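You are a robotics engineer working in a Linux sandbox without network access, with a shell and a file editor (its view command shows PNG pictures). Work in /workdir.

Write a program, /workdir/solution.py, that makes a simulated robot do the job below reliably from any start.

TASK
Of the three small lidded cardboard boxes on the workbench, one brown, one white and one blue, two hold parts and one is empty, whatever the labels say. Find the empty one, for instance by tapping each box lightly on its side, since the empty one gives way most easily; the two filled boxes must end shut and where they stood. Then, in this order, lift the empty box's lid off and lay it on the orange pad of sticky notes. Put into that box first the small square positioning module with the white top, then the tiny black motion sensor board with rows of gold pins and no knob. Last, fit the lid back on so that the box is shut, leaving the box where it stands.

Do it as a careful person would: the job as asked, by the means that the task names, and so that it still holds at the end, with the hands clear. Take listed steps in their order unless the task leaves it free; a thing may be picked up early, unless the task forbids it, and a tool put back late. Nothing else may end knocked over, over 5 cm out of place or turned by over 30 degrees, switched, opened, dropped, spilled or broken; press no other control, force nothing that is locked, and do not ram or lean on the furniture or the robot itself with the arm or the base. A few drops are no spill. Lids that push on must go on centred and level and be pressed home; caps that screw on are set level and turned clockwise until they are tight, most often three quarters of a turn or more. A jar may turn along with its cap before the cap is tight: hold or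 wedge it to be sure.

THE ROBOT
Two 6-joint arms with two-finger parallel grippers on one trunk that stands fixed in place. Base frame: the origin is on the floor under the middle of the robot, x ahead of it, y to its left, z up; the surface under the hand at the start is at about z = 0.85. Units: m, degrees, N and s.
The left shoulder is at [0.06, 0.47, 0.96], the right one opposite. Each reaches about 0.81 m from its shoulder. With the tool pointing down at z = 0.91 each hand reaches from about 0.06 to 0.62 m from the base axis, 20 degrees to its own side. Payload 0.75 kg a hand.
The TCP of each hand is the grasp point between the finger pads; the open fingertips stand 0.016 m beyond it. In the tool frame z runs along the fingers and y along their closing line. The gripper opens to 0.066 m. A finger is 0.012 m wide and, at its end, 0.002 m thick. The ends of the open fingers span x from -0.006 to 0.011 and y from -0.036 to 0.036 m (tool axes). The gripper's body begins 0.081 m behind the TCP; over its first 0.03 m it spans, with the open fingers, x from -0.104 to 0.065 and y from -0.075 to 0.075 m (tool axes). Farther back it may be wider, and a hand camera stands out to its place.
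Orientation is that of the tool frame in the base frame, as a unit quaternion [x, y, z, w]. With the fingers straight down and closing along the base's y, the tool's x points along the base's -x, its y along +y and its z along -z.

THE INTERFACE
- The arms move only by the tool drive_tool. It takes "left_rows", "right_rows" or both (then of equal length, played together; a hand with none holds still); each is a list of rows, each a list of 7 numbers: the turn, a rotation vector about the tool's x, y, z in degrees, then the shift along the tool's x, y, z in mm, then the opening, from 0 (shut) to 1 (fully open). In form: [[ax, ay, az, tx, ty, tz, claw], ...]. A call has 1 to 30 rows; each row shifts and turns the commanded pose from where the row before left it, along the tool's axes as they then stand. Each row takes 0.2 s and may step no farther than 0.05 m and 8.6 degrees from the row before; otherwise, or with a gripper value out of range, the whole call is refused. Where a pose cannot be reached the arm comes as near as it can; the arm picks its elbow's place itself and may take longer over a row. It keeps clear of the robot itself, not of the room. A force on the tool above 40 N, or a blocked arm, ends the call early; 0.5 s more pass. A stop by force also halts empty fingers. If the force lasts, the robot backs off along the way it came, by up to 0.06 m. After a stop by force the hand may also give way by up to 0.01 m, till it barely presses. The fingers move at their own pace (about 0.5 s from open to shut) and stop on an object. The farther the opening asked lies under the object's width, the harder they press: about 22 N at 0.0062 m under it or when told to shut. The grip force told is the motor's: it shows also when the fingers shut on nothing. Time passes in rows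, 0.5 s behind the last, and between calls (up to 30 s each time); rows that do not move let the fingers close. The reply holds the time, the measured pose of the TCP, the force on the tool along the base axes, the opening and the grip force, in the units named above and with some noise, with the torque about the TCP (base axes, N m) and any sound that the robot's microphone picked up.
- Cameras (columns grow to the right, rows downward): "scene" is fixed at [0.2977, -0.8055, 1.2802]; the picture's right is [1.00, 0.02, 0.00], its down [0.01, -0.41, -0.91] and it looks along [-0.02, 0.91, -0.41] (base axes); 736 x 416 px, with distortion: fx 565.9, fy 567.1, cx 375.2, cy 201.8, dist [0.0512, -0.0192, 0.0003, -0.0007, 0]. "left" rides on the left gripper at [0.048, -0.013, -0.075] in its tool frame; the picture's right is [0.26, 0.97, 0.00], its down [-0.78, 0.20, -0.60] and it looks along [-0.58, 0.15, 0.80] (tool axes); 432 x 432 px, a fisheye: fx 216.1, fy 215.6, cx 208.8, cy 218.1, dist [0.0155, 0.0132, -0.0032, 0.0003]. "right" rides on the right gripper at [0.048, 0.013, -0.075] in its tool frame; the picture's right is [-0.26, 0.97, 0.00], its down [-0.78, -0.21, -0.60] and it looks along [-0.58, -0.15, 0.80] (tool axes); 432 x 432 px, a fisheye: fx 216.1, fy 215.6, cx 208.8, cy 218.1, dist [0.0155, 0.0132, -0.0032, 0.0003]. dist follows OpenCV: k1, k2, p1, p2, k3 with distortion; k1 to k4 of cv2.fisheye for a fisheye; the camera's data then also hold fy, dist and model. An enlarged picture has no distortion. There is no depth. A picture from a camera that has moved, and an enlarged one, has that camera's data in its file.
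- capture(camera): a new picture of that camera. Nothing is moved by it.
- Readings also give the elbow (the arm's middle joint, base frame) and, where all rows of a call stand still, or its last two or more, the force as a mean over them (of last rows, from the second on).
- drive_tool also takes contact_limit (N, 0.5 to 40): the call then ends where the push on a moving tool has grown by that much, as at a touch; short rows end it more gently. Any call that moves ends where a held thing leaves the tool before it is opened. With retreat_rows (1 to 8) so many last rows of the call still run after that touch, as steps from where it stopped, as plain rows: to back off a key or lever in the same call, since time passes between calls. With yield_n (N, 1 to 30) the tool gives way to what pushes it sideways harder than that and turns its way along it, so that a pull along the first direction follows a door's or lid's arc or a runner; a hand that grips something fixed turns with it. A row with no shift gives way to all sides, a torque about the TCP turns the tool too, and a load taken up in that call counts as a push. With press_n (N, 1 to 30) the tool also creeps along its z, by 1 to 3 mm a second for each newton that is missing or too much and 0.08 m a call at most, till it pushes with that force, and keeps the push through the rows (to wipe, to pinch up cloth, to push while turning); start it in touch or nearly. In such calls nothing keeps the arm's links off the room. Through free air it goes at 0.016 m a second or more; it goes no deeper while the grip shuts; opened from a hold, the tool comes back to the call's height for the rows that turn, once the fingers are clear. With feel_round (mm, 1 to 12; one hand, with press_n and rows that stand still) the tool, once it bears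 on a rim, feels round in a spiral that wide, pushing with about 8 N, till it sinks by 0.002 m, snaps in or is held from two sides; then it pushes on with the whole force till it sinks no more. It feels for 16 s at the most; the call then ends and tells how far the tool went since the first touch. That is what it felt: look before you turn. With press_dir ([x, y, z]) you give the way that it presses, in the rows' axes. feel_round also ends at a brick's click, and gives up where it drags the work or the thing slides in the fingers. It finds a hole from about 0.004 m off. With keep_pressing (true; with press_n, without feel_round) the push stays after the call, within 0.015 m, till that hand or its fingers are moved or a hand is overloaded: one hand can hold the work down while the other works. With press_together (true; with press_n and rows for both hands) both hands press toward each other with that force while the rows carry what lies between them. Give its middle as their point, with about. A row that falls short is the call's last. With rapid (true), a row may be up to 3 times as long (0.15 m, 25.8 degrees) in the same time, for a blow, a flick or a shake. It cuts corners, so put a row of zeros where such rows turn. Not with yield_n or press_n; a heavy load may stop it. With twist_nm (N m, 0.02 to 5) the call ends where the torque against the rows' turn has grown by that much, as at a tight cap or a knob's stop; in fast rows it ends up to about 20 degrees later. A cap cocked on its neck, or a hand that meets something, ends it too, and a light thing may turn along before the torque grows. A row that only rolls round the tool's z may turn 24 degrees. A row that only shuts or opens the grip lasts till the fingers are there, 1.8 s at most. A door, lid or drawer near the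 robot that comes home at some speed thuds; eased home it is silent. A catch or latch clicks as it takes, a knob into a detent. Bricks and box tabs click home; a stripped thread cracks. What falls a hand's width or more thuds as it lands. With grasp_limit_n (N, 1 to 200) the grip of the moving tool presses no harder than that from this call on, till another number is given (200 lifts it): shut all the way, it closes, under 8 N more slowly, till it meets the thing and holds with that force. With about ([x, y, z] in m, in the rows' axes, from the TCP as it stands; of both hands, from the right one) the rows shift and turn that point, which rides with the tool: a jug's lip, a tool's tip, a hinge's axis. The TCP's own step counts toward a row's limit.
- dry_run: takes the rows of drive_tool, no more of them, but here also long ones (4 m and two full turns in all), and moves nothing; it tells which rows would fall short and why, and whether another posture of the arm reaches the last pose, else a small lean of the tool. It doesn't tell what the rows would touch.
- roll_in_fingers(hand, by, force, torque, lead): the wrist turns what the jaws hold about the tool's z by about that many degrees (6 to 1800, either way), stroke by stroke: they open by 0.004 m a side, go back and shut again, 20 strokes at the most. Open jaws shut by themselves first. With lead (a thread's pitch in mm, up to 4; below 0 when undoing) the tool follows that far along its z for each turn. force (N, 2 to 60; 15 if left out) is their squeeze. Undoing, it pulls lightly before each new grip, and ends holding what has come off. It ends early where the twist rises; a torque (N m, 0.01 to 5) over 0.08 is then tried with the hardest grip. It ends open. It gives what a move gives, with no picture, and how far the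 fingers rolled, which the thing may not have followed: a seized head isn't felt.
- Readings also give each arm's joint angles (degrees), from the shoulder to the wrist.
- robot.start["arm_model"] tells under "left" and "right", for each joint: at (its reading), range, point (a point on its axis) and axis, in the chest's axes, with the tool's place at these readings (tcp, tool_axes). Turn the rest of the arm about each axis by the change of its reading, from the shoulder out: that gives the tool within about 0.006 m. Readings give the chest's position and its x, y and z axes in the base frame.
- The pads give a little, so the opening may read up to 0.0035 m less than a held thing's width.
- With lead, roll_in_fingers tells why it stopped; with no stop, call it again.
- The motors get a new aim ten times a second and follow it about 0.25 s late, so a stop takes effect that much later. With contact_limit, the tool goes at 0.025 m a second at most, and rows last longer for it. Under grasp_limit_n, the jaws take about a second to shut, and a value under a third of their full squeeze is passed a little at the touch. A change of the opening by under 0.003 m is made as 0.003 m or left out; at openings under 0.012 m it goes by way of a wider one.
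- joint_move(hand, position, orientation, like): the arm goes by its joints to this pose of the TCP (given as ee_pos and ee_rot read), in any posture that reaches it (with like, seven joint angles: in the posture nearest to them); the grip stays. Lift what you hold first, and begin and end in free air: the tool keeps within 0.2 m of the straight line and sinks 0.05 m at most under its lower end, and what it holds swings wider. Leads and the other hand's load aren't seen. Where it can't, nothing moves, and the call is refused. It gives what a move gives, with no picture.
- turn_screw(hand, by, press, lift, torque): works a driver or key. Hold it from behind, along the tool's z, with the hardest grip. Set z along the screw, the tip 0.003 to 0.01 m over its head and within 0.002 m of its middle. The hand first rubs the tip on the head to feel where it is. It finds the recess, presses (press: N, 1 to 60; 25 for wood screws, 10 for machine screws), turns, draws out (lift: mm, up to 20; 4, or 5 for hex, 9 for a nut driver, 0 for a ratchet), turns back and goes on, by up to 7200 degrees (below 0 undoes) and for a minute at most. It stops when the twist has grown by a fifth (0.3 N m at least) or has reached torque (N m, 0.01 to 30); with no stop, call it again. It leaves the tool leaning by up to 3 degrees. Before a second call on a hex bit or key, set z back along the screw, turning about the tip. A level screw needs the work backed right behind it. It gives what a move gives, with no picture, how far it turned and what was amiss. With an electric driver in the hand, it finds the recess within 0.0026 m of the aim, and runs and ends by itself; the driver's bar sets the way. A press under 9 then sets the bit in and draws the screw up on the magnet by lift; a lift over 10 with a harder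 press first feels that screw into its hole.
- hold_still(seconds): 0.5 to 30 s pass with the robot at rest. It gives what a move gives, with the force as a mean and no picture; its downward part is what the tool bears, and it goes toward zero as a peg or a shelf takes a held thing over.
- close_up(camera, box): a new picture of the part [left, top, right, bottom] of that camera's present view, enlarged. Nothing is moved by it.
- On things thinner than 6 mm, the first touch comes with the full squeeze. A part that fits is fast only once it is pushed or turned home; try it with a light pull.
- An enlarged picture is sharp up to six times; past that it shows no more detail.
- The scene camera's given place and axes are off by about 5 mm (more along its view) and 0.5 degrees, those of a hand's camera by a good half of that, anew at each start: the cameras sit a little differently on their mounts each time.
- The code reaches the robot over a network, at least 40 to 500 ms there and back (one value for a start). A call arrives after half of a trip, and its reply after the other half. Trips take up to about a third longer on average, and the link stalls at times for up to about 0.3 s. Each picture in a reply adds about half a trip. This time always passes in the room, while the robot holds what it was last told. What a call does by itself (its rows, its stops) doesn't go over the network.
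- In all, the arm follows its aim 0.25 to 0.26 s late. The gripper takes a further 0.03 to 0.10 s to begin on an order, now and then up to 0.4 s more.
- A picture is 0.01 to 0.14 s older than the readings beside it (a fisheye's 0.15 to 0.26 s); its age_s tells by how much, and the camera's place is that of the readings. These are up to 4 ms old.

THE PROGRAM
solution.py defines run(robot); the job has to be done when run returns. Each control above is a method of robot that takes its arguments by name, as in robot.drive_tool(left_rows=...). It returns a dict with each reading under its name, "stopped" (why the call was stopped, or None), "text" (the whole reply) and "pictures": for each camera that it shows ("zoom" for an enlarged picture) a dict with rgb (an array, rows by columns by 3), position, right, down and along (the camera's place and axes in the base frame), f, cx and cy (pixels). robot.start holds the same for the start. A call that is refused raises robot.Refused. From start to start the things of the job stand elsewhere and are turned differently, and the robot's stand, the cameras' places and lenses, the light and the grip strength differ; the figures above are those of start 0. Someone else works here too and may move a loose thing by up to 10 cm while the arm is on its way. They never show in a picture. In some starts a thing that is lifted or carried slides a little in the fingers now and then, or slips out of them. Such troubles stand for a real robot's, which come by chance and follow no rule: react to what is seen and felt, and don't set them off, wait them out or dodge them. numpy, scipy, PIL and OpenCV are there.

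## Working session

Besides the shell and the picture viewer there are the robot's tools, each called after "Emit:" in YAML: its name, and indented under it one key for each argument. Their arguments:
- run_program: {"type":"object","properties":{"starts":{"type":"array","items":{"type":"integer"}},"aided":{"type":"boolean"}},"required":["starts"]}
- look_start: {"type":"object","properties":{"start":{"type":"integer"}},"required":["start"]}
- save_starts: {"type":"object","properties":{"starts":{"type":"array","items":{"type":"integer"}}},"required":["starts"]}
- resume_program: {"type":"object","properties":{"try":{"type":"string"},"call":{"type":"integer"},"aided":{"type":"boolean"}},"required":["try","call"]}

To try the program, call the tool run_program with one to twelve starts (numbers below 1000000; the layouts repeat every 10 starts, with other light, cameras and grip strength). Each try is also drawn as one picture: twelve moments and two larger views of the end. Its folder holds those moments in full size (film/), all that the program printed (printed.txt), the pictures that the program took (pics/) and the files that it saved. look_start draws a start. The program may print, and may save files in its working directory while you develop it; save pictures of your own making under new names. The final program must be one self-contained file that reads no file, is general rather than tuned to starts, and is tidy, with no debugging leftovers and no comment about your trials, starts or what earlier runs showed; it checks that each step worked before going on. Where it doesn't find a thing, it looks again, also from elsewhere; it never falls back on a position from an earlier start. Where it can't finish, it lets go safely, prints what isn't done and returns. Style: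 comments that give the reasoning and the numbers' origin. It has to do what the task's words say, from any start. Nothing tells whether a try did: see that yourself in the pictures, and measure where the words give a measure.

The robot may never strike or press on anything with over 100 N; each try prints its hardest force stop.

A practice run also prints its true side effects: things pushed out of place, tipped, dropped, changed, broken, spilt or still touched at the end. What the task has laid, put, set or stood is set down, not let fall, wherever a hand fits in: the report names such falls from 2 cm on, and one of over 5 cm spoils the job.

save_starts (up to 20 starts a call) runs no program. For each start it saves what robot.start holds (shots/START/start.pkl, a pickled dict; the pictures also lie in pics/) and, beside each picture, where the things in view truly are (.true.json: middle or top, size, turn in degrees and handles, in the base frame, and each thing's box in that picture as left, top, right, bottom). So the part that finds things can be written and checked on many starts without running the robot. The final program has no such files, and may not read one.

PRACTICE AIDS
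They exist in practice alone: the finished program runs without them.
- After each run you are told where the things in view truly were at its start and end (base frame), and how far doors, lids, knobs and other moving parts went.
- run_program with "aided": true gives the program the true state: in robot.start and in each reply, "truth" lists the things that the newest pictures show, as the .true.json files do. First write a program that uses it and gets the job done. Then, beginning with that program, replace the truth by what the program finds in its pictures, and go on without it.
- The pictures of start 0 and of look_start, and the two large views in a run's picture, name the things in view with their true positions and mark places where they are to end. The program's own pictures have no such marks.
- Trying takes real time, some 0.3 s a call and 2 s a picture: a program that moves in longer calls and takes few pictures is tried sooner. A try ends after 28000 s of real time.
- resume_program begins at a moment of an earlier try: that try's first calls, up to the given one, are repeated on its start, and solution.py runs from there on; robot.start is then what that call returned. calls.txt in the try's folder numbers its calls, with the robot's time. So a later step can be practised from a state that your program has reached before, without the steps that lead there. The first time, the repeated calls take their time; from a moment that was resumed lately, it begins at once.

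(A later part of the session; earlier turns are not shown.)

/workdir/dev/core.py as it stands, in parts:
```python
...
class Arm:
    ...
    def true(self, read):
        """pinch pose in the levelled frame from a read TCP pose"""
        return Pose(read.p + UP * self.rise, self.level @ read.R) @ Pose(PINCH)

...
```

Emit:
run_program:
  starts: [31,37,39,40]

```text
start 31: the program ran to its end; ended at 1072 s after 621 calls; force stops 0; side effects: none; picture: runs/054_start31/film.png
truly, at the start (base frame, m): 
truly, at the end (base frame, m): box lid middle [0.376, 0.038, 0.869], turned -92.0 degrees; sticky notes middle [0.293, -0.118, 0.855], turned 145.0 degrees; positioning module middle [0.38, 0.047, 0.855], turned 179.0 degrees; parts box middle [0.377, 0.037, 0.861], turned -92.0 degrees; motion sensor board middle [0.38, 0.021, 0.858], turned 2.0 degrees; box lid middle [0.28, 0.199, 0.869], turned -89.0 degrees; parts box middle [0.28, 0.199, 0.861], turned -89.0 degrees; probe lead middle [0.542, 0.474, 0.857]; brass tip cleaner middle [0.56, -0.56, 0.863], turned -90.0 degrees; solder wire middle [0.538, -0.652, 0.876]; soldering iron middle [0.629, -0.475, 0.891], turned 0.0 degrees; iron cord middle [0.552, -0.632, 0.857]; solder spool middle [0.57, -0.655, 0.888], turned to -0.0 degrees (shut 0.0, open 360.0); solder reel stand middle [0.57, -0.655, 0.874], turned -90.0 degrees; header board middle [0.63, -0.345, 0.858], turned -90.0 degrees; iron rest middle [0.657, -0.475, 0.876], turned -90.0 degrees
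truly, parts that move: encoder knob turns from 0 (shut) to 360 (open) degrees: 0 at the start, 0 to 0 on the way, 0 at the end; solder spool turns from 0 (shut) to 360 (open) degrees: -0 at the start, -0 to -0 on the way, -0 at the end; plus contact spring slides from 0 (shut) to 2 (open) mm: -0 at the start, -0 to -0 on the way, -0 at the end; servo tester switch turns from -12 (shut) to 12 (open) degrees: -12 at the start, -12 to -12 on the way, -12 at the end; servo tester dial turns from -90 (shut) to 90 (open) degrees: 0 at the start, 0 to 0 on the way, 0 at the end; meter dial turns from -60 (shut) to 60 (open) degrees: -60 at the start, -60 to -60 on the way, -60 at the end
The brown box is filled.
The blue box is filled.
The white box is empty.
Trouble: the left arm was stopped: stopped in row 10 (left hand): the held thing left the tool; the commanded pose is now the measured one.
Trouble: the left arm was stopped: stopped in row 1 (left hand): the held thing left the tool; the commanded pose is now the measured one.
Trouble: the left arm was stopped: stopped in row 14 (left hand): the held thing left the tool; the commanded pose is now the measured one.
Trouble: the right arm was stopped: stopped in row 12 (right hand): the held thing left the tool; the commanded pose is now the measured one.
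Trouble: the white lid does not sit right on the white box.
Done: both parts are in the white box, and it is shut.

start 37: the program ran to its end; ended at 829 s after 504 calls; force stops 0; side effects: none; picture: runs/054_start37/film.png
truly, at the start (base frame, m): box lid middle [0.38, 0.237, 0.869], turned -90.0 degrees; sticky notes middle [0.238, -0.037, 0.855], turned -9.0 degrees; positioning module middle [0.447, 0.289, 0.853], turned 129.0 degrees; parts box middle [0.38, 0.237, 0.861], turned -90.0 degrees; motion sensor board middle [0.431, 0.107, 0.856], turned -39.0 degrees; box lid middle [0.28, 0.397, 0.869], turned -90.0 degrees; parts box middle [0.28, 0.397, 0.861], turned -90.0 degrees; probe lead middle [0.542, 0.524, 0.857]; test probe middle [0.615, 0.365, 0.857], turned -90.0 degrees; encoder knob middle [0.509, 0.019, 0.875], turned to 0.0 degrees (shut 0.0, open 360.0); black lead middle [0.499, -0.033, 0.864]; probe lead middle [0.61, 0.495, 0.86]; rotary encoder middle [0.513, 0.019, 0.859], turned -87.0 degrees; box lid middle [0.25, 0.237, 0.869], turned -90.0 degrees; display module middle [0.513, 0.066, 0.854], turned -88.0 degrees; charger board middle [0.516, 0.04, 0.854], turned -89.0 degrees
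truly, at the end (base frame, m): box lid middle [0.38, 0.238, 0.869], turned -90.0 degrees; sticky notes middle [0.238, -0.037, 0.855], turned -9.0 degrees; parts box middle [0.381, 0.237, 0.861], turned -90.0 degrees; motion sensor board middle [0.38, 0.254, 0.858], turned 0.0 degrees; box lid middle [0.278, 0.401, 0.869], turned -89.0 degrees; parts box middle [0.279, 0.401, 0.861], turned -89.0 degrees; box lid middle [0.25, 0.241, 0.869], turned -90.0 degrees; parts box middle [0.251, 0.24, 0.861], turned -90.0 degrees; probe lead middle [0.542, 0.524, 0.857]; brass tip cleaner middle [0.56, -0.51, 0.863], turned -90.0 degrees; solder wire middle [0.538, -0.602, 0.876]; iron cord middle [0.551, -0.582, 0.857]; solder spool middle [0.57, -0.605, 0.888], turned to -0.0 degrees (shut 0.0, open 360.0); soldering iron middle [0.629, -0.425, 0.891], turned 0.0 degrees; solder reel stand middle [0.57, -0.605, 0.874], turned -90.0 degrees; probe lead middle [0.61, 0.495, 0.86]
truly, parts that move: encoder knob turns from 0 (shut) to 360 (open) degrees: 0 at the start, 0 to 0 on the way, 0 at the end; solder spool turns from 0 (shut) to 360 (open) degrees: -0 at the start, -0 to -0 on the way, -0 at the end; servo tester switch turns from -12 (shut) to 12 (open) degrees: -12 at the start, -12 to -12 on the way, -12 at the end; servo tester dial turns from -90 (shut) to 90 (open) degrees: 0 at the start, 0 to 0 on the way, 0 at the end; minus contact spring slides from 0 (shut) to 2 (open) mm: -0 at the start, -0 to -0 on the way, -0 at the end
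The brown box is filled.
Trouble: the brown lid does not sit right on the brown box.
The brown box is filled.
The blue box is filled.
The white box is empty.
Done: both parts are in the white box, and it is shut.

start 39: the program ran to its end; ended at 782 s after 476 calls; force stops 0; side effects: none; picture: runs/054_start39/film.png
truly, at the start (base frame, m): box lid middle [0.38, -0.19, 0.869], turned -90.0 degrees; sticky notes middle [0.239, -0.439, 0.855], turned -57.0 degrees; positioning module middle [0.434, -0.073, 0.853], turned 37.0 degrees; parts box middle [0.38, -0.19, 0.861], turned -90.0 degrees; motion sensor board middle [0.351, -0.277, 0.856], turned 148.0 degrees; box lid middle [0.25, -0.19, 0.869], turned -90.0 degrees; probe lead middle [0.542, 0.424, 0.857]; parts box middle [0.25, -0.19, 0.861], turned -90.0 degrees; probe lead middle [0.61, 0.395, 0.86]; meter dial middle [0.69, 0.45, 0.89], turned to -60.0 degrees (shut -60.0, open 60.0); black lead middle [0.499, -0.133, 0.864]; servo plug middle [0.573, -0.286, 0.853], turned 0.0 degrees; hot plate switch middle [0.641, 0.647, 0.877], turned to -12.0 degrees (shut -12.0, open 12.0); test probe middle [0.615, 0.265, 0.857], turned -90.0 degrees; multimeter middle [0.696, 0.45, 0.873], turned -90.0 degrees; box lid middle [0.28, -0.03, 0.869], turned -90.0 degrees
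truly, at the end (base frame, m): box lid middle [0.38, -0.189, 0.869], turned -90.0 degrees; sticky notes middle [0.239, -0.439, 0.855], turned -57.0 degrees; parts box middle [0.381, -0.189, 0.861], turned -90.0 degrees; box lid middle [0.249, -0.189, 0.869], turned -90.0 degrees; probe lead middle [0.542, 0.424, 0.857]; parts box middle [0.249, -0.189, 0.861], turned -90.0 degrees; brass tip cleaner middle [0.56, -0.61, 0.863], turned -90.0 degrees; soldering iron middle [0.629, -0.525, 0.891], turned 0.0 degrees; probe lead middle [0.61, 0.395, 0.86]; servo plug middle [0.573, -0.286, 0.853], turned 0.0 degrees; header board middle [0.63, -0.395, 0.858], turned -90.0 degrees; iron cord middle [0.552, -0.682, 0.857]; solder spool middle [0.57, -0.705, 0.888], turned to -0.0 degrees (shut 0.0, open 360.0); test probe middle [0.615, 0.265, 0.857], turned -90.0 degrees; solder reel stand middle [0.57, -0.705, 0.874], turned -90.0 degrees; iron rest middle [0.657, -0.525, 0.876], turned -90.0 degrees
truly, parts that move: meter dial turns from -60 (shut) to 60 (open) degrees: -60 at the start, -60 to -60 on the way, -60 at the end; hot plate switch turns from -12 (shut) to 12 (open) degrees: -12 at the start, -12 to -12 on the way, -12 at the end; encoder knob turns from 0 (shut) to 360 (open) degrees: 0 at the start, 0 to 0 on the way, 0 at the end; solder spool turns from 0 (shut) to 360 (open) degrees: -0 at the start, -0 to -0 on the way, -0 at the end; servo tester switch turns from -12 (shut) to 12 (open) degrees: -12 at the start, -12 to -12 on the way, -12 at the end; servo tester dial turns from -90 (shut) to 90 (open) degrees: 0 at the start, 0 to 0 on the way, 0 at the end
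The brown box is filled.
The blue box is filled.
The white box is empty.
Trouble: the positioning module is not where it was expected.
Trouble: the right arm was stopped: stopped in row 6 (right hand): the held thing left the tool; the commanded pose is now the measured one.
Trouble: the right arm was stopped: stopped in row 10 (right hand): the held thing left the tool; the commanded pose is now the measured one.
Done: both parts are in the white box, and it is shut.

start 40: the program ran to its end; ended at 831 s after 526 calls; force stops 0; side effects: none; picture: runs/054_start40/film.png
truly, at the start (base frame, m): box lid middle [0.43, -0.017, 0.869], turned -90.0 degrees; sticky notes middle [0.384, -0.257, 0.855], turned 122.0 degrees; positioning module middle [0.415, 0.071, 0.853], turned 20.0 degrees; parts box middle [0.43, -0.017, 0.861], turned -90.0 degrees; motion sensor board middle [0.426, -0.13, 0.856], turned 70.0 degrees; box lid middle [0.33, 0.143, 0.869], turned -90.0 degrees; box lid middle [0.3, -0.017, 0.869], turned -90.0 degrees; parts box middle [0.33, 0.143, 0.861], turned -90.0 degrees; parts box middle [0.3, -0.017, 0.861], turned -90.0 degrees; black lead middle [0.549, -0.033, 0.864]; servo plug middle [0.623, -0.186, 0.853], turned 0.0 degrees; encoder knob middle [0.559, 0.019, 0.875], turned to 0.0 degrees (shut 0.0, open 360.0); red lead middle [0.553, 0.145, 0.865]; display module middle [0.563, 0.066, 0.854], turned -88.0 degrees; rotary encoder middle [0.563, 0.019, 0.859], turned -87.0 degrees; charger board middle [0.566, 0.04, 0.854], turned -89.0 degrees
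truly, at the end (base frame, m): box lid middle [0.429, -0.016, 0.869], turned -90.0 degrees; sticky notes middle [0.384, -0.257, 0.855], turned 122.0 degrees; positioning module middle [0.43, -0.033, 0.855], turned -1.0 degrees; parts box middle [0.43, -0.015, 0.861], turned -90.0 degrees; motion sensor board middle [0.43, 0.001, 0.858], turned 92.0 degrees; box lid middle [0.329, 0.144, 0.869], turned -90.0 degrees; parts box middle [0.329, 0.143, 0.861], turned -90.0 degrees; probe lead middle [0.592, 0.524, 0.857]; brass tip cleaner middle [0.61, -0.51, 0.863], turned -90.0 degrees; iron cord middle [0.601, -0.582, 0.857]; solder spool middle [0.62, -0.605, 0.888], turned to -0.0 degrees (shut 0.0, open 360.0); soldering iron middle [0.679, -0.425, 0.891], turned 0.0 degrees; solder reel stand middle [0.62, -0.605, 0.874], turned -90.0 degrees; probe lead middle [0.66, 0.495, 0.86]; test probe middle [0.665, 0.365, 0.857], turned -90.0 degrees
truly, parts that move: encoder knob turns from 0 (shut) to 360 (open) degrees: 0 at the start, 0 to 0 on the way, 0 at the end; servo tester switch turns from -12 (shut) to 12 (open) degrees: -12 at the start, -12 to -12 on the way, -12 at the end; solder spool turns from 0 (shut) to 360 (open) degrees: -0 at the start, -0 to -0 on the way, -0 at the end; servo tester dial turns from -90 (shut) to 90 (open) degrees: 0 at the start, 0 to 0 on the way, 0 at the end
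The brown box is filled.
The blue box is filled.
Trouble: the blue lid does not sit right on the blue box.
The blue box is filled.
Trouble: the blue lid does not sit right on the blue box.
The blue box is filled.
The white box is empty.
Done: both parts are in the white box, and it is shut.
```

```bash
cd /workdir/dev && cat > final.py <<'EOF'
# builds the final solution.py: no p0, no log/keep lines
import re,ast
head=open('head.txt').read()
parts=[open(f).read().strip('\n') for f in ('p1_geometry.py','p2_vision.py','p3_arm.py','p4_find.py','p5_job.py')]
t=head+'\n'+'\n\n\n'.join(parts)+'\n'
t='\n'.join(l.rstrip() for l in t.split('\n') if not re.search(r'(^\s*|: )(log|keep)\(',l) and 'view.read = ' not in l)
ast.parse(t)
open('../solution.py','w').write(t)
for n,l in enumerate(t.split('\n'),1):
    if len(l)>120: print(n,len(l),l.strip()[:150])
print(t.count('\n'),'lines')
EOF
cat > head.txt <<'EOF'
"""Packs a positioning module and a motion sensor board into the empty one of three lidded boxes.

The boxes weigh a few grams, and the arms' force readings hold newtons of friction, so a tap tells nothing.
Instead a lid is lifted and the box is looked into: a filled box is shut again, the empty one's lid goes on
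the pad. Then the two parts go in, one at each end, and the lid is fitted back on.

Everything is found with the hand cameras, by fitting its known outline to enlarged pictures. The arms'
readings are some degrees off, so each thing is measured anew just before it is touched, and the lids and
the pad, which lie level at known heights, keep each arm's frame true. Every step ends with a look at its
result. After a slip, a miss or a thing that was moved, the step begins again with a search.
"""
EOF
python3 final.py; python3 -m pyflakes ../solution.py 2>&1 | head
```

```text
445 129 stages = (np.linspace(a, b, count + 1)[1:] for a, b in ((first.p, last.p), (swing, last_swing), (heading, last_heading)))
473 126 self.take(self.robot.joint_move(hand=self.side, like=self.reply[self.side + "_joint angles"], position=aim.p.tolist(),
492 124 turning = np.sign(run) * (abs(run) > np.array([0.02, 0.03, 0.03, 0.15, 0.15, 0.2]) * DEG)   # 0.3 mm at the tool
577 132 fingers, quality = fit_outline(views, lambda *_: edges, Pose(self.camera.p - eye), (5 * MM, 0.1 * DEG, 0.1 * DEG), 1.5 * MM)
755 122 [(lift * MM, np.array(slope) * DEG) for lift in (0, 8) for slope in ((0, 18, 0), (14, 0, 0), (28, 0, 0))])
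810 132 tiles = flat(self.pose.p, 0, plan.points[0, 0, 2])(sorted(product(*[np.arange(-2, 3) * 0.04] * 2, [0]), key=np.linalg.norm))
833 125 shift = np.array([end * (wall[0] - 1.5 * MM) - (high if end > 0 else low)[0], -(low[1] + high[1]) / 2, lift])
949 127 found.append((score, Pose(plan.points[row + len(self.pattern) // 2, column + len(self.pattern.T) // 2], axes)))
1091 125 for pose in (pose for owner, pose in self.stations([0.35, 0.0], STATIONS[:2]) if owner is arm and not arm.ready):
1129 131 if place.p[0] > front and arm.reaches(pose, spare=spare) and arm.reaches(place, spare=spare - 10 * MM)), None)
1133 130 options = [(cost + 0.05 * np.linalg.norm(start.to(pose)[3:]) / DEG, pose) for cost, pose in thing.spots(arm, grip, target)
1144 122 grasp = hand(thing.pinch + UP * (4 * MM * abs(np.sin(lean)) + 0.6 * thing.gap * slope), heading, lean)
1149 123 cost += sum(self.spot(thing, target, arm, grasp.inverse(), pose, 10 * MM)[0] for target in targets)
1150 127 options.append((cost + 2 * (arm is not self.arm) + 20 * apart(pose.p, arm.shoulder), arm, grasp, room))
1178 121 poses = [arm.leaning(hand(here.p + way * (behind + along) + across * aside, heading + spin), 10 * MM)
1377 140 arm, pose = min(poses, key=lambda entry: entry[1].tilt + 0.3 * abs(entry[0].angles(entry[1])[2]) + 0.2 * (entry[0] is not self.arm))
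1445 lines
python3.13: No module named pyflakes
```

```bash
cd /workdir/dev && ls && python3 final.py && wc -l ../solution.py && cat final.py && cat ed.py
```

```text
L.sh
M.sh
N.sh
__pycache__
a1.py
a2.py
a3.py
a4.py
a5.py
a6.py
build.sh
core.py
e_ctl.py
e_drop.py
e_fit.py
e_fit2.py
e_flip.py
e_order.py
e_peek.py
e_play.py
e_step.py
e_step2.py
e_step3.py
e_step4.py
ed.py
ex.py
ex2.py
final.py
head.txt
j.py
j2.py
j3.py
j4.py
j5.py
j6.py
lay.py
lib.py
lib_old.py
m1.png
m2.png
mont.py
ov.py
p0_dev.py
p1_geometry.py
p2_vision.py
p3_arm.bak
p3_arm.py
p4_find.bak
p4_find.py
p5_job.bak
p5_job.py
show.py
t1.py
t10.py
t11.py
t12.py
t13.py
t14.py
t15.py
t16.py
t17.py
t18.py
t19.py
t2.py
t20.py
t21.py
t22.py
t23.py
t24.py
t25.py
t26.py
t27.py
t28.py
t29.py
t3.py
t30.py
t31.py
t32.py
t33.py
t34.py
t35.py
t36.pk
t36.py
t37.pk
t37.py
t38.py
t39.py
t4.py
t40.py
t41.py
t42.py
t5.py
t6.py
t7.py
t8.py
t9.py
v.py
x.py
445 129 stages = (np.linspace(a, b, count + 1)[1:] for a, b in ((first.p, last.p), (swing, last_swing), (heading, last_heading)))
473 126 self.take(self.robot.joint_move(hand=self.side, like=self.reply[self.side + "_joint angles"], position=aim.p.tolist(),
492 124 turning = np.sign(run) * (abs(run) > np.array([0.02, 0.03, 0.03, 0.15, 0.15, 0.2]) * DEG)   # 0.3 mm at the tool
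577 132 fingers, quality = fit_outline(views, lambda *_: edges, Pose(self.camera.p - eye), (5 * MM, 0.1 * DEG, 0.1 * DEG), 1.5 * MM)
755 122 [(lift * MM, np.array(slope) * DEG) for lift in (0, 8) for slope in ((0, 18, 0), (14, 0, 0), (28, 0, 0))])
810 132 tiles = flat(self.pose.p, 0, plan.points[0, 0, 2])(sorted(product(*[np.arange(-2, 3) * 0.04] * 2, [0]), key=np.linalg.norm))
833 125 shift = np.array([end * (wall[0] - 1.5 * MM) - (high if end > 0 else low)[0], -(low[1] + high[1]) / 2, lift])
949 127 found.append((score, Pose(plan.points[row + len(self.pattern) // 2, column + len(self.pattern.T) // 2], axes)))
1091 125 for pose in (pose for owner, pose in self.stations([0.35, 0.0], STATIONS[:2]) if owner is arm and not arm.ready):
1129 131 if place.p[0] > front and arm.reaches(pose, spare=spare) and arm.reaches(place, spare=spare - 10 * MM)), None)
1133 130 options = [(cost + 0.05 * np.linalg.norm(start.to(pose)[3:]) / DEG, pose) for cost, pose in thing.spots(arm, grip, target)
1144 122 grasp = hand(thing.pinch + UP * (4 * MM * abs(np.sin(lean)) + 0.6 * thing.gap * slope), heading, lean)
1149 123 cost += sum(self.spot(thing, target, arm, grasp.inverse(), pose, 10 * MM)[0] for target in targets)
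1150 127 options.append((cost + 2 * (arm is not self.arm) + 20 * apart(pose.p, arm.shoulder), arm, grasp, room))
1178 121 poses = [arm.leaning(hand(here.p + way * (behind + along) + across * aside, heading + spin), 10 * MM)
1377 140 arm, pose = min(poses, key=lambda entry: entry[1].tilt + 0.3 * abs(entry[0].angles(entry[1])[2]) + 0.2 * (entry[0] is not self.arm))
1445 lines
1445 ../solution.py
# builds the final solution.py: no p0, no log/keep lines
import re,ast
head=open('head.txt').read()
parts=[open(f).read().strip('\n') for f in ('p1_geometry.py','p2_vision.py','p3_arm.py','p4_find.py','p5_job.py')]
t=head+'\n'+'\n\n\n'.join(parts)+'\n'
t='\n'.join(l.rstrip() for l in t.split('\n') if not re.search(r'(^\s*|: )(log|keep)\(',l) and 'view.read = ' not in l)
ast.parse(t)
open('../solution.py','w').write(t)
for n,l in enumerate(t.split('\n'),1):
    if len(l)>120: print(n,len(l),l.strip()[:150])
print(t.count('\n'),'lines')
class F:
    def __init__(s,n): s.n='/workdir/dev/'+n; s.t=open(s.n).read()
    def __enter__(s): return s
    def __exit__(s,*e):
        if e[0] is None: open(s.n,'w').write(s.t)
    def rep(s,a,b):
        assert s.t.count(a)==1,(s.t.count(a),a); s.t=s.t.replace(a,b)
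    def cut(s,a,b,new):
        assert s.t.count(a)==1,(s.t.count(a),a); i=s.t.index(a); j=s.t.index(b,i+len(a)) if b else len(s.t); s.t=s.t[:i]+new+s.t[j:]
```

```bash
cd /workdir && sed -n 1,420p solution.py
```

```text
"""Packs a positioning module and a motion sensor board into the empty one of three lidded boxes.

The boxes weigh a few grams, and the arms' force readings hold newtons of friction, so a tap tells nothing.
Instead a lid is lifted and the box is looked into: a filled box is shut again, the empty one's lid goes on
the pad. Then the two parts go in, one at each end, and the lid is fitted back on.

Everything is found with the hand cameras, by fitting its known outline to enlarged pictures. The arms'
readings are some degrees off, so each thing is measured anew just before it is touched, and the lids and
the pad, which lie level at known heights, keep each arm's frame true. Every step ends with a look at its
result. After a slip, a miss or a thing that was moved, the step begins again with a search.
"""

from itertools import product

import cv2
import numpy as np
from scipy.ndimage import gaussian_filter1d, map_coordinates
from scipy.optimize import least_squares
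from scipy.spatial.transform import Rotation

MM = 0.001
DEG = np.pi / 180
UP = np.array([0.0, 0.0, 1.0])

# The things of the job: length, width and height. A thing's pose is that of the middle of its top.
BENCH = 0.85
BOX = np.array([70, 44, 21.5]) * MM
LID = np.array([74, 48, 8]) * MM
LABEL = np.array([54, 30, 0]) * MM
PAD = np.array([76, 76, 10]) * MM
MODULE = np.array([22, 22, 6]) * MM
MODULE_TOP = np.array([17.6, 17.6, 0]) * MM
MODULE_SHIELD = np.array([17.2, 14.7, 0]) * MM
SENSOR = np.array([23.5, 18, 13]) * MM
SENSOR_BOARD = np.array([22, 18, 1.2]) * MM
CARD = 1.5 * MM                     # thickness of the boxes' walls and floors
SHUT_TOP = BENCH + BOX[2] + CARD    # top of a lid that is fully on

CARRY = SHUT_TOP + 22 * MM          # of the fingertips: a load clears the boxes, and has not far to fall
LOOK = 28 * MM                      # how far over a grasp the hand takes its last look
HOVER = 14 * MM                     # and where it lines up, with the fingertips still over the thing
RELEASE = 4.5 * MM                  # how much the fingers open inside the box; 3 mm is the least they do


class Trouble(Exception):
    """A step did not work out; the message says what was seen or felt."""


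# ---------------------------------------------------------------- geometry

def turn(vector):
    return Rotation.from_rotvec(vector).as_matrix()


def turn_vector(matrix):
    return Rotation.from_matrix(matrix).as_rotvec()


def unit(v):
    return v / np.linalg.norm(v, axis=-1, keepdims=True)


def apart(a, b):
    """Level distance between two points."""
    return np.hypot(a[0] - b[0], a[1] - b[1])


class Pose:
    """A place p and axes R. Calling it maps points from these axes to the outer ones."""

    def __init__(self, p=(0, 0, 0), R=np.eye(3)):
        self.p, self.R = np.array(p, float), np.array(R, float)

    def __call__(self, points):
        return np.asarray(points) @ self.R.T + self.p

    def __matmul__(self, other):
        return Pose(self(other.p), self.R @ other.R)

    def inverse(self):
        return Pose(-self.R.T @ self.p, self.R.T)

    def moved(self, twist):
        """Shifted by twist[:3] and turned on the spot by the rotation vector twist[3:]."""
        return Pose(self.p + twist[:3], turn(twist[3:]) @ self.R)

    def to(self, other):
        """The twist that moves this pose to the other."""
        return np.r_[other.p - self.p, turn_vector(other.R @ self.R.T)]

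    def raised(self, height):
        return Pose(self.p + UP * height, self.R)

    def level_with(self, z):
        return self.raised(z - self.p[2])

    def spun(self, angle):
        return Pose(self.p, self.R @ turn(UP * angle))

    def spun_toward(self, other, period=np.pi):
        """Of the poses that look alike on a symmetric thing, the one turned most like the other."""
        return self.spun(np.round((self.inverse() @ other).yaw / period) * period)

    @property
    def yaw(self):
        return np.arctan2(self.R[1, 0], self.R[0, 0])

    @property
    def tilt(self):
        return np.arccos(min(1.0, abs(self.R[2, 2])))


def flat(point, yaw, z=None):
    return Pose((point[0], point[1], point[2] if z is None else z), turn(UP * yaw))


def hand(point, heading, lean=0.0):
    """Fingers down at a point, the tool's x (the camera's side) toward the heading, and the
    wrist leaning that way about the closing line."""
    return Pose(point, turn(UP * heading) @ turn([0, lean, 0]) @ np.diag([1, -1, -1]))


def corners(size, z=0.0):
    return np.array([[1, 1, 0], [-1, 1, 0], [-1, -1, 0], [1, -1, 0]]) * size / 2 + UP * z


def block(size):
    return np.r_[corners(size), corners(size, -size[2])]


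def footprint(pose, size):
    """Points all over the bench under a thing."""
    grid = np.stack(np.meshgrid(*[np.linspace(-0.5, 0.5, 7)] * 2, 0), -1).reshape(-1, 3)
    return flat(pose.p, pose.yaw, BENCH)(grid * size)


def sides(size, z=0.0):
    return np.stack([corners(size, z), np.roll(corners(size, z), -1, 0)], 1)


# ---------------------------------------------------------------- measuring in pictures

class View:
    """A picture with the pose of its camera."""

    def __init__(self, picture, pose):
        self.rgb = picture["rgb"].astype(np.float32)
        self.pose = pose
        self.f = np.array([picture["f"], picture.get("fy", picture["f"])])
        self.c = np.array([picture["cx"], picture["cy"]])
        self.dist = np.array(picture["dist"]) if picture.get("model") == "fisheye" else None
        self.hidden = np.zeros(self.rgb.shape[:2], np.uint8)
        if self.dist is not None:       # a fisheye's picture is black from about 1.1 rad off its axis
            self.hidden = cv2.circle(self.hidden + 1, self.c.astype(int).tolist(), int(1.1 * self.f[0]), 0, -1)

    def project(self, points):
        q = (np.asarray(points) - self.pose.p) @ self.pose.R
        if self.dist is None:
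            return q[..., :2] / np.maximum(q[..., 2:], MM) * self.f + self.c
        r = np.hypot(q[..., :1], q[..., 1:2]) + 1e-12
        angle = np.arctan2(r, q[..., 2:])
        return q[..., :2] / r * angle * np.polyval(np.r_[self.dist[::-1], 1], angle ** 2) * self.f + self.c

    def pixel_size(self, point):
        """What a pixel covers across the line of sight. A flat picture is stretched toward its edges."""
        sight = point - self.pose.p
        stretch = max(0.2, unit(sight) @ self.pose.R[:, 2]) ** -1.5 if self.dist is None else 1
        return np.linalg.norm(sight) / self.f[0] / stretch

    def sample(self, uv, image=None):
        image = self.rgb if image is None else image
        grid = uv.reshape(-1, uv.shape[-2], 2).astype(np.float32)
        values = cv2.remap(image, grid, None, cv2.INTER_LINEAR, borderMode=cv2.BORDER_REPLICATE)
        return values.reshape(uv.shape[:-1] + image.shape[2:])

    def hide(self, points):
        """Marks the outline of a convex body, a finger or what it holds, as not to be looked at."""
        hull = cv2.convexHull(np.clip(self.project(points), -9999, 9999).astype(np.int32))
        cv2.fillConvexPoly(self.hidden, hull, 1)
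        cv2.polylines(self.hidden, [hull], True, 1, 7)

    def shows(self, uv):
        inside = (uv > 2).all(-1) & (uv < np.array(self.hidden.shape[::-1]) - 3).all(-1)
        index = np.where(inside[..., None], uv, 0).round().astype(int)
        return inside & (self.hidden[index[..., 1], index[..., 0]] == 0)


class Plan:
    """A view redrawn as seen squarely from above the x-y plane of a pose, columns along its x."""

    def __init__(self, view, pose, half, pitch):
        across, down = (np.arange(-n, n + 1) * pitch for n in np.round(np.ones(2) * half / pitch))
        self.local = np.stack(np.meshgrid(across, down), -1)
        self.points = pose.p + self.local @ pose.R[:, :2].T
        uv = view.project(self.points)
        blur = max(0.1, 0.4 * pitch / view.pixel_size(pose.p))    # so that no detail falls between samples
        self.rgb, self.shown = view.sample(uv, cv2.GaussianBlur(view.rgb, (0, 0), blur)), view.shows(uv)


def onto_height(eye, point, height):
    """Where the line of sight through a point is at a given height."""
    return eye + (point - eye) * (height - eye[2]) / (point[2] - eye[2])


def peaks(score, spacing, count):
    """The highest places of a map, at least `spacing` pixels apart, as (value, (row, column))."""
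    score = np.array(score, np.float32)
    for _ in range(count):
        _, value, _, (column, row) = cv2.minMaxLoc(score)
        yield value, (row, column)
        cv2.circle(score, (column, row), int(spacing), 0, -1)


def find_rectangles(view, centre, radius, size, pitch, slope=(0, 0, 0), count=1):
    """The best places for a rectangle within a radius of a point and at its height, as (score from
    0 to 1, pose). The slope is a rotation vector in the rectangle's axes.

    A side scores by how steadily the colour steps across it, however faint the step, since brown
    card and orange paper differ little from the wood. All four sides have to score, which the
    wood's grain, running one way only, does not."""
    length, width = size[:2] / pitch
    found = []
    for yaw in np.arange(0, 360 if any(slope) else 90 if length == width else 180, 5) * DEG:
        plane = flat(centre, yaw) @ Pose(R=turn(slope))
        plan = Plan(view, plane, radius + size[:2] / 2 + 3 * pitch, pitch)
        rgb, shown = cv2.GaussianBlur(plan.rgb, (0, 0), 0.8), cv2.erode(plan.shown.astype(np.float32), np.ones((5, 5)))
        score = np.linalg.norm(plan.local, axis=2) < radius
        for axis, across, along in ((1, length, width), (0, width, length)):
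            step = np.gradient(rgb, axis=axis)
            # Steps well over the picture's grain, some 3 grey levels, all count alike.
            step *= (shown / (np.linalg.norm(step, axis=2) + 3))[..., None]
            line = np.roll((int(0.45 * along) * 2 + 1, 1), axis).tolist()
            side = np.linalg.norm(cv2.blur(step, line), axis=2) / np.maximum(cv2.blur(shown, line), 0.5)
            score = score * np.roll(side, round(across / 2), axis) * np.roll(side, -round(across / 2), axis)
        found += [(value ** 0.25, Pose(onto_height(view.pose.p, plan.points[index], centre[2]), plane.R))
                  for value, index in peaks(score, width, count)]
    best = []
    for score, pose in sorted(found, key=lambda entry: -entry[0]):
        if all(apart(pose.p, other.p) > size[1] for _, other in best):
            best.append((score, pose))
    return best[:count]


def trace_edges(view, edges, reach, pixel):
    """Looks for parallel edges within reach of where they are expected, all shifted alike so that
    none is taken for its neighbour. Returns points on them, for each the normal of the plane through
    the camera in which it was found, and the strength of the step there (0 where none was found)."""
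    count, along = 24, edges[:, 1:] - edges[:, :1]
    points = edges[:, :1] + along * np.linspace(0.07, 0.93, count)[:, None]
    across = unit(np.cross(along, points - view.pose.p))
    shown = view.shows(view.project(points))

    # The colour's slope across the edges, in steps of half a pixel.
    half = max(3, int(np.ceil(2 * reach / pixel)))
    steps = np.arange(-half - 8, half + 9) * pixel / 2
    line = points[:, :, None] + across[:, :, None] * steps[:, None]
    profile = sum(view.sample(view.project(line + k * pixel * unit(along)[:, None])) for k in (-1.2, 0, 1.2)) / 3
    slope = 2 * gaussian_filter1d(profile, 1.8, axis=2, order=1)
    slope *= (view.shows(view.project(line)) & shown[..., None])[..., None]

    # The straight line along which the colour steps most, with a slight liking for the nearer.
    ends = np.arange(-half, half + 1, 1 + half // 12)
    first, last = (grid.ravel() for grid in np.meshgrid(ends, ends))
    index = np.rint(np.linspace(first, last, count, axis=1)).astype(int) + half + 8
    step = slope[:, np.arange(count), index].sum(2) / np.maximum(shown.sum(1), 6)[:, None, None]
    best = (np.sqrt(np.linalg.norm(step, axis=2)).sum(0) * (1 - 0.08 * (first ** 2 + last ** 2) / half ** 2)).argmax()

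    # At each point, the peak of that same step, from a parabola through three samples.
    nearby = slope[:, np.arange(count)[:, None], index[best][:, None] + np.arange(-4, 5)]
    response = np.einsum("epsc,ec->eps", nearby, unit(step[:, best] + 1e-6))
    peak = response[..., 1:-1].argmax(2) + 1
    a, b, c = (np.take_along_axis(response, peak[..., None] + k, 2)[..., 0] for k in (-1, 0, 1))
    offset = steps[index[best]] + (peak - 4 + np.clip((a - c) / (2 * (a - 2 * b + c) - 1e-6), -1, 1)) * pixel / 2
    normal = unit(np.cross(along, points + across * offset[..., None] - view.pose.p))
    return points[shown], normal[shown], np.where((b > 1.5) & (b >= a) & (b >= c), b, 0)[shown]


def fit_outline(views, outline, pose, doubt=(10 * MM, 6 * DEG, 6 * DEG), reach=3 * MM):
    """Fits a body's edges to views from one place, starting from a pose that is right to about `reach`.

    outline(eye, pixel size, last stage) gives the edges that show, in groups of parallel ones; doubt
    tells how far the pose may be off in place, tilt and spin. Returns the pose and its quality: the
    share of the edges that was found within a pixel of it, less a little for what they are off."""
    start, doubt, eye = pose, np.repeat(doubt, (3, 2, 1)), views[0].pose.p
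    pixel = np.mean([view.pixel_size(pose.p) for view in views])
    for reach in (reach, reach, 0.4 * reach, 0, 0):
        groups = outline(pose.inverse()(eye), pixel, not reach)
        groups = groups if reach else [[edge] for group in groups for edge in group]
        traced = [trace_edges(view, pose(np.array(group)), reach, pixel) for view in views for group in groups]
        points, normal, strength = (np.concatenate(part) for part in zip(*traced))
        if (strength > 0).sum() < 20:
            return pose, 0.0
        points, normal = pose.inverse()(points), normal / pixel
        for spread in (8, 4, 2, 1, 0.7, 0.5, 0.5):      # in pixels; points far beyond it hardly count
            error = ((pose(points) - eye) * normal).sum(1)
            slopes = np.c_[normal, np.cross(pose(points) - pose.p, normal)].T
            weighted = slopes * np.minimum(strength / 8, 1) / (1 + (error / spread) ** 2)
            pose = pose.moved(-np.linalg.solve(weighted @ slopes.T + np.diag(doubt ** -2),
                                               weighted @ error + start.to(pose) / doubt ** 2))
    return pose, float(((abs(error) < 1) * (strength > 0) * (1 - 0.3 * error ** 2)).mean())


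OUTWARD = np.array([[0, 1, 0], [-1, 0, 0], [0, -1, 0], [1, 0, 0]])     # of the four sides()


def block_outline(size, inner=None, merged=False):
    """The edges of a block's top, and of a rectangle on it. The foot of a side face, blurred by its
    shadow, serves only to tell the top edge from it; under three pixels apart the two count as one.
    Where the sides are `merged` with the top, being as bright, only their feet show."""
    def outline(eye, pixel, last):
        groups = []
        for k, (top, foot) in enumerate(zip(sides(size), sides(size, -size[2]))):
            height = size[2] * OUTWARD[k] @ unit(eye - top.mean(0)) / pixel
            if height > 0 and merged:
                group = [foot]
            elif 0 < height < 3:
                group = [(top + foot) / 2]
            else:
                group = [top] if height <= 0 or last else [top, foot]
            groups.append(group + ([] if inner is None else [sides(inner)[k]]))
        return groups
    return outline


# ---------------------------------------------------------------- the arms

FULL_OPENING = 66 * MM
PINCH = np.array([2.8, 0, 16]) * MM     # midway between the ends of the fingertips, in the tool frame
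WRIST = np.array([0, 0, -0.2])          # where the wrist's axes meet, from the arm's model
REACH = 0.58                            # of the wrist from the shoulder; at 0.606 the elbow is straight,
                                        # and near that its friction reads as a force that stops the arm
MOUNT = Pose(np.array([48.2, 12.8, -74.8]) * MM,        # the right camera; the left one is its mirror image
             np.array([[-0.2560, 0.9667, 0.0], [-0.7759, -0.2056, -0.5964], [-0.5766, -0.1525, 0.8027]]).T)


def finger(width, side, length):
    """Corners of a finger from the pinch: four at its 10 by 2 mm end, four `length` behind them."""
    end = np.array([[5, -0.1, 0], [-4.9, -0.1, 0], [-4.9, 2, 0], [5, 2, 0]]) * MM + [0, width / 2, 0]
    taper = np.array([[0.203, 0.096, -1], [-0.351, 0.096, -1], [-0.351, 0.426, -1], [0.203, 0.426, -1]])
    return np.r_[end, end + taper * length] * [1, side, 1]


def fingers(width):
    """Points along the edges of both fingers, up to over a box's height."""
    return np.concatenate([finger(width, side, length * MM) for side in (-1, 1) for length in range(5, 31, 5)])


class Arm:
    """One arm with its camera. All its poses are those of the pinch, in a frame that is kept level
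    and at the right height by what the camera sees, since the readings are degrees off."""

    JOINTS = [0, 1, 3, 4, 5, 6]         # the readings' third joint does not exist on this arm

    def __init__(self, robot, side):
        self.robot, self.side, self.sign = robot, side, 1 if side == "left" else -1
        model, chest = robot.start["arm_model"][side], np.array(robot.start["chest position"])
        self.model_angles = np.radians(model["at"])[self.JOINTS]
        self.model_points = np.array(model["point"])[self.JOINTS] + chest
        self.model_axes = unit(np.array(model["axis"])[self.JOINTS])
        self.model_tcp = np.array(model["tcp"]) + chest
        self.shoulder = self.model_points[1]
        mirror = np.diag([1, -self.sign, 1])
        self.mount = Pose(mirror @ MOUNT.p, Rotation.from_matrix(mirror @ MOUNT.R * [-self.sign, 1, 1]).as_matrix())
        self.camera = Pose(-PINCH) @ self.mount
        self.lens = robot.start["pictures"][side]
        self.level, self.roll, self.rise = np.eye(3), 0.0, 0.0
        self.learnt = np.zeros((2, 6))
        self.opening, self.load, self.ready = 1.0, None, False
        self.take(robot.start)
        self.aim, self.home = None, hand([0.28, 0.45 * self.sign, 1.07], np.pi)

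    def take(self, reply):
        self.reply = reply
        self.read = Pose(reply[self.side + "_ee_pos"], Rotation.from_quat(reply[self.side + "_ee_rot"]).as_matrix())
        self.joints = np.radians(reply[self.side + "_joint angles"])[self.JOINTS]
        self.width = reply[self.side + "_grip_width"]

    def plane(self, point):
        """Axes that turn with the first joint, as do the errors of the joints after it."""
        return turn(UP * np.arctan2(*(point - self.shoulder)[1::-1]))

    def corrected(self, read):
        plane = self.plane(read.p)
        return Pose(read.p + UP * self.rise, plane @ self.level @ plane.T @ read.R).spun(self.roll) @ Pose(PINCH)

    def as_read(self, pose):
        tool = (pose @ Pose(-PINCH)).spun(-self.roll)
        plane = self.plane(tool.p)
        return Pose(tool.p - UP * self.rise, plane @ self.level.T @ plane.T @ tool.R)

    @property
    def pose(self):
        return self.corrected(self.read)

    # -- reach

    def stretch(self, read):
        return np.linalg.norm(read(WRIST) - self.shoulder)

    def angles(self, read):
        """The tool's swing from upright (in the axes of its heading), that heading and the last
        joint's roll. The heading counts on from 'away from the shoulder', which the roll cannot pass."""
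        axis = np.cross(read.R[:, 2], UP)
        swing = axis / np.sinc(np.arcsin(min(1.0, np.linalg.norm(axis))) / np.pi)
        away = np.arctan2(*(read(WRIST) - self.shoulder)[1::-1])
        roll = (Pose(R=turn(-swing) @ read.R).yaw - away) % (2 * np.pi) - np.pi
        heading = away + np.pi + roll
        return swing @ turn(UP * heading), heading, roll

    def reaches(self, *poses, spare=0.0):
        return all(0.2 + spare < self.stretch(read) < REACH - spare and abs(self.angles(read)[2]) < 160 * DEG
                   for read in map(self.as_read, poses))

    def leaning(self, pose, spare=0.0):
        """The pose, tipped toward the shoulder as far as needed to be in reach."""
        axis = unit(np.cross(UP, self.shoulder - pose.p))
        for angle in np.arange(0, 41, 2) * DEG:
            tipped = pose.moved(np.r_[0, 0, 0, axis * angle])
            if self.stretch(self.as_read(tipped)) < REACH - spare:
                break
```

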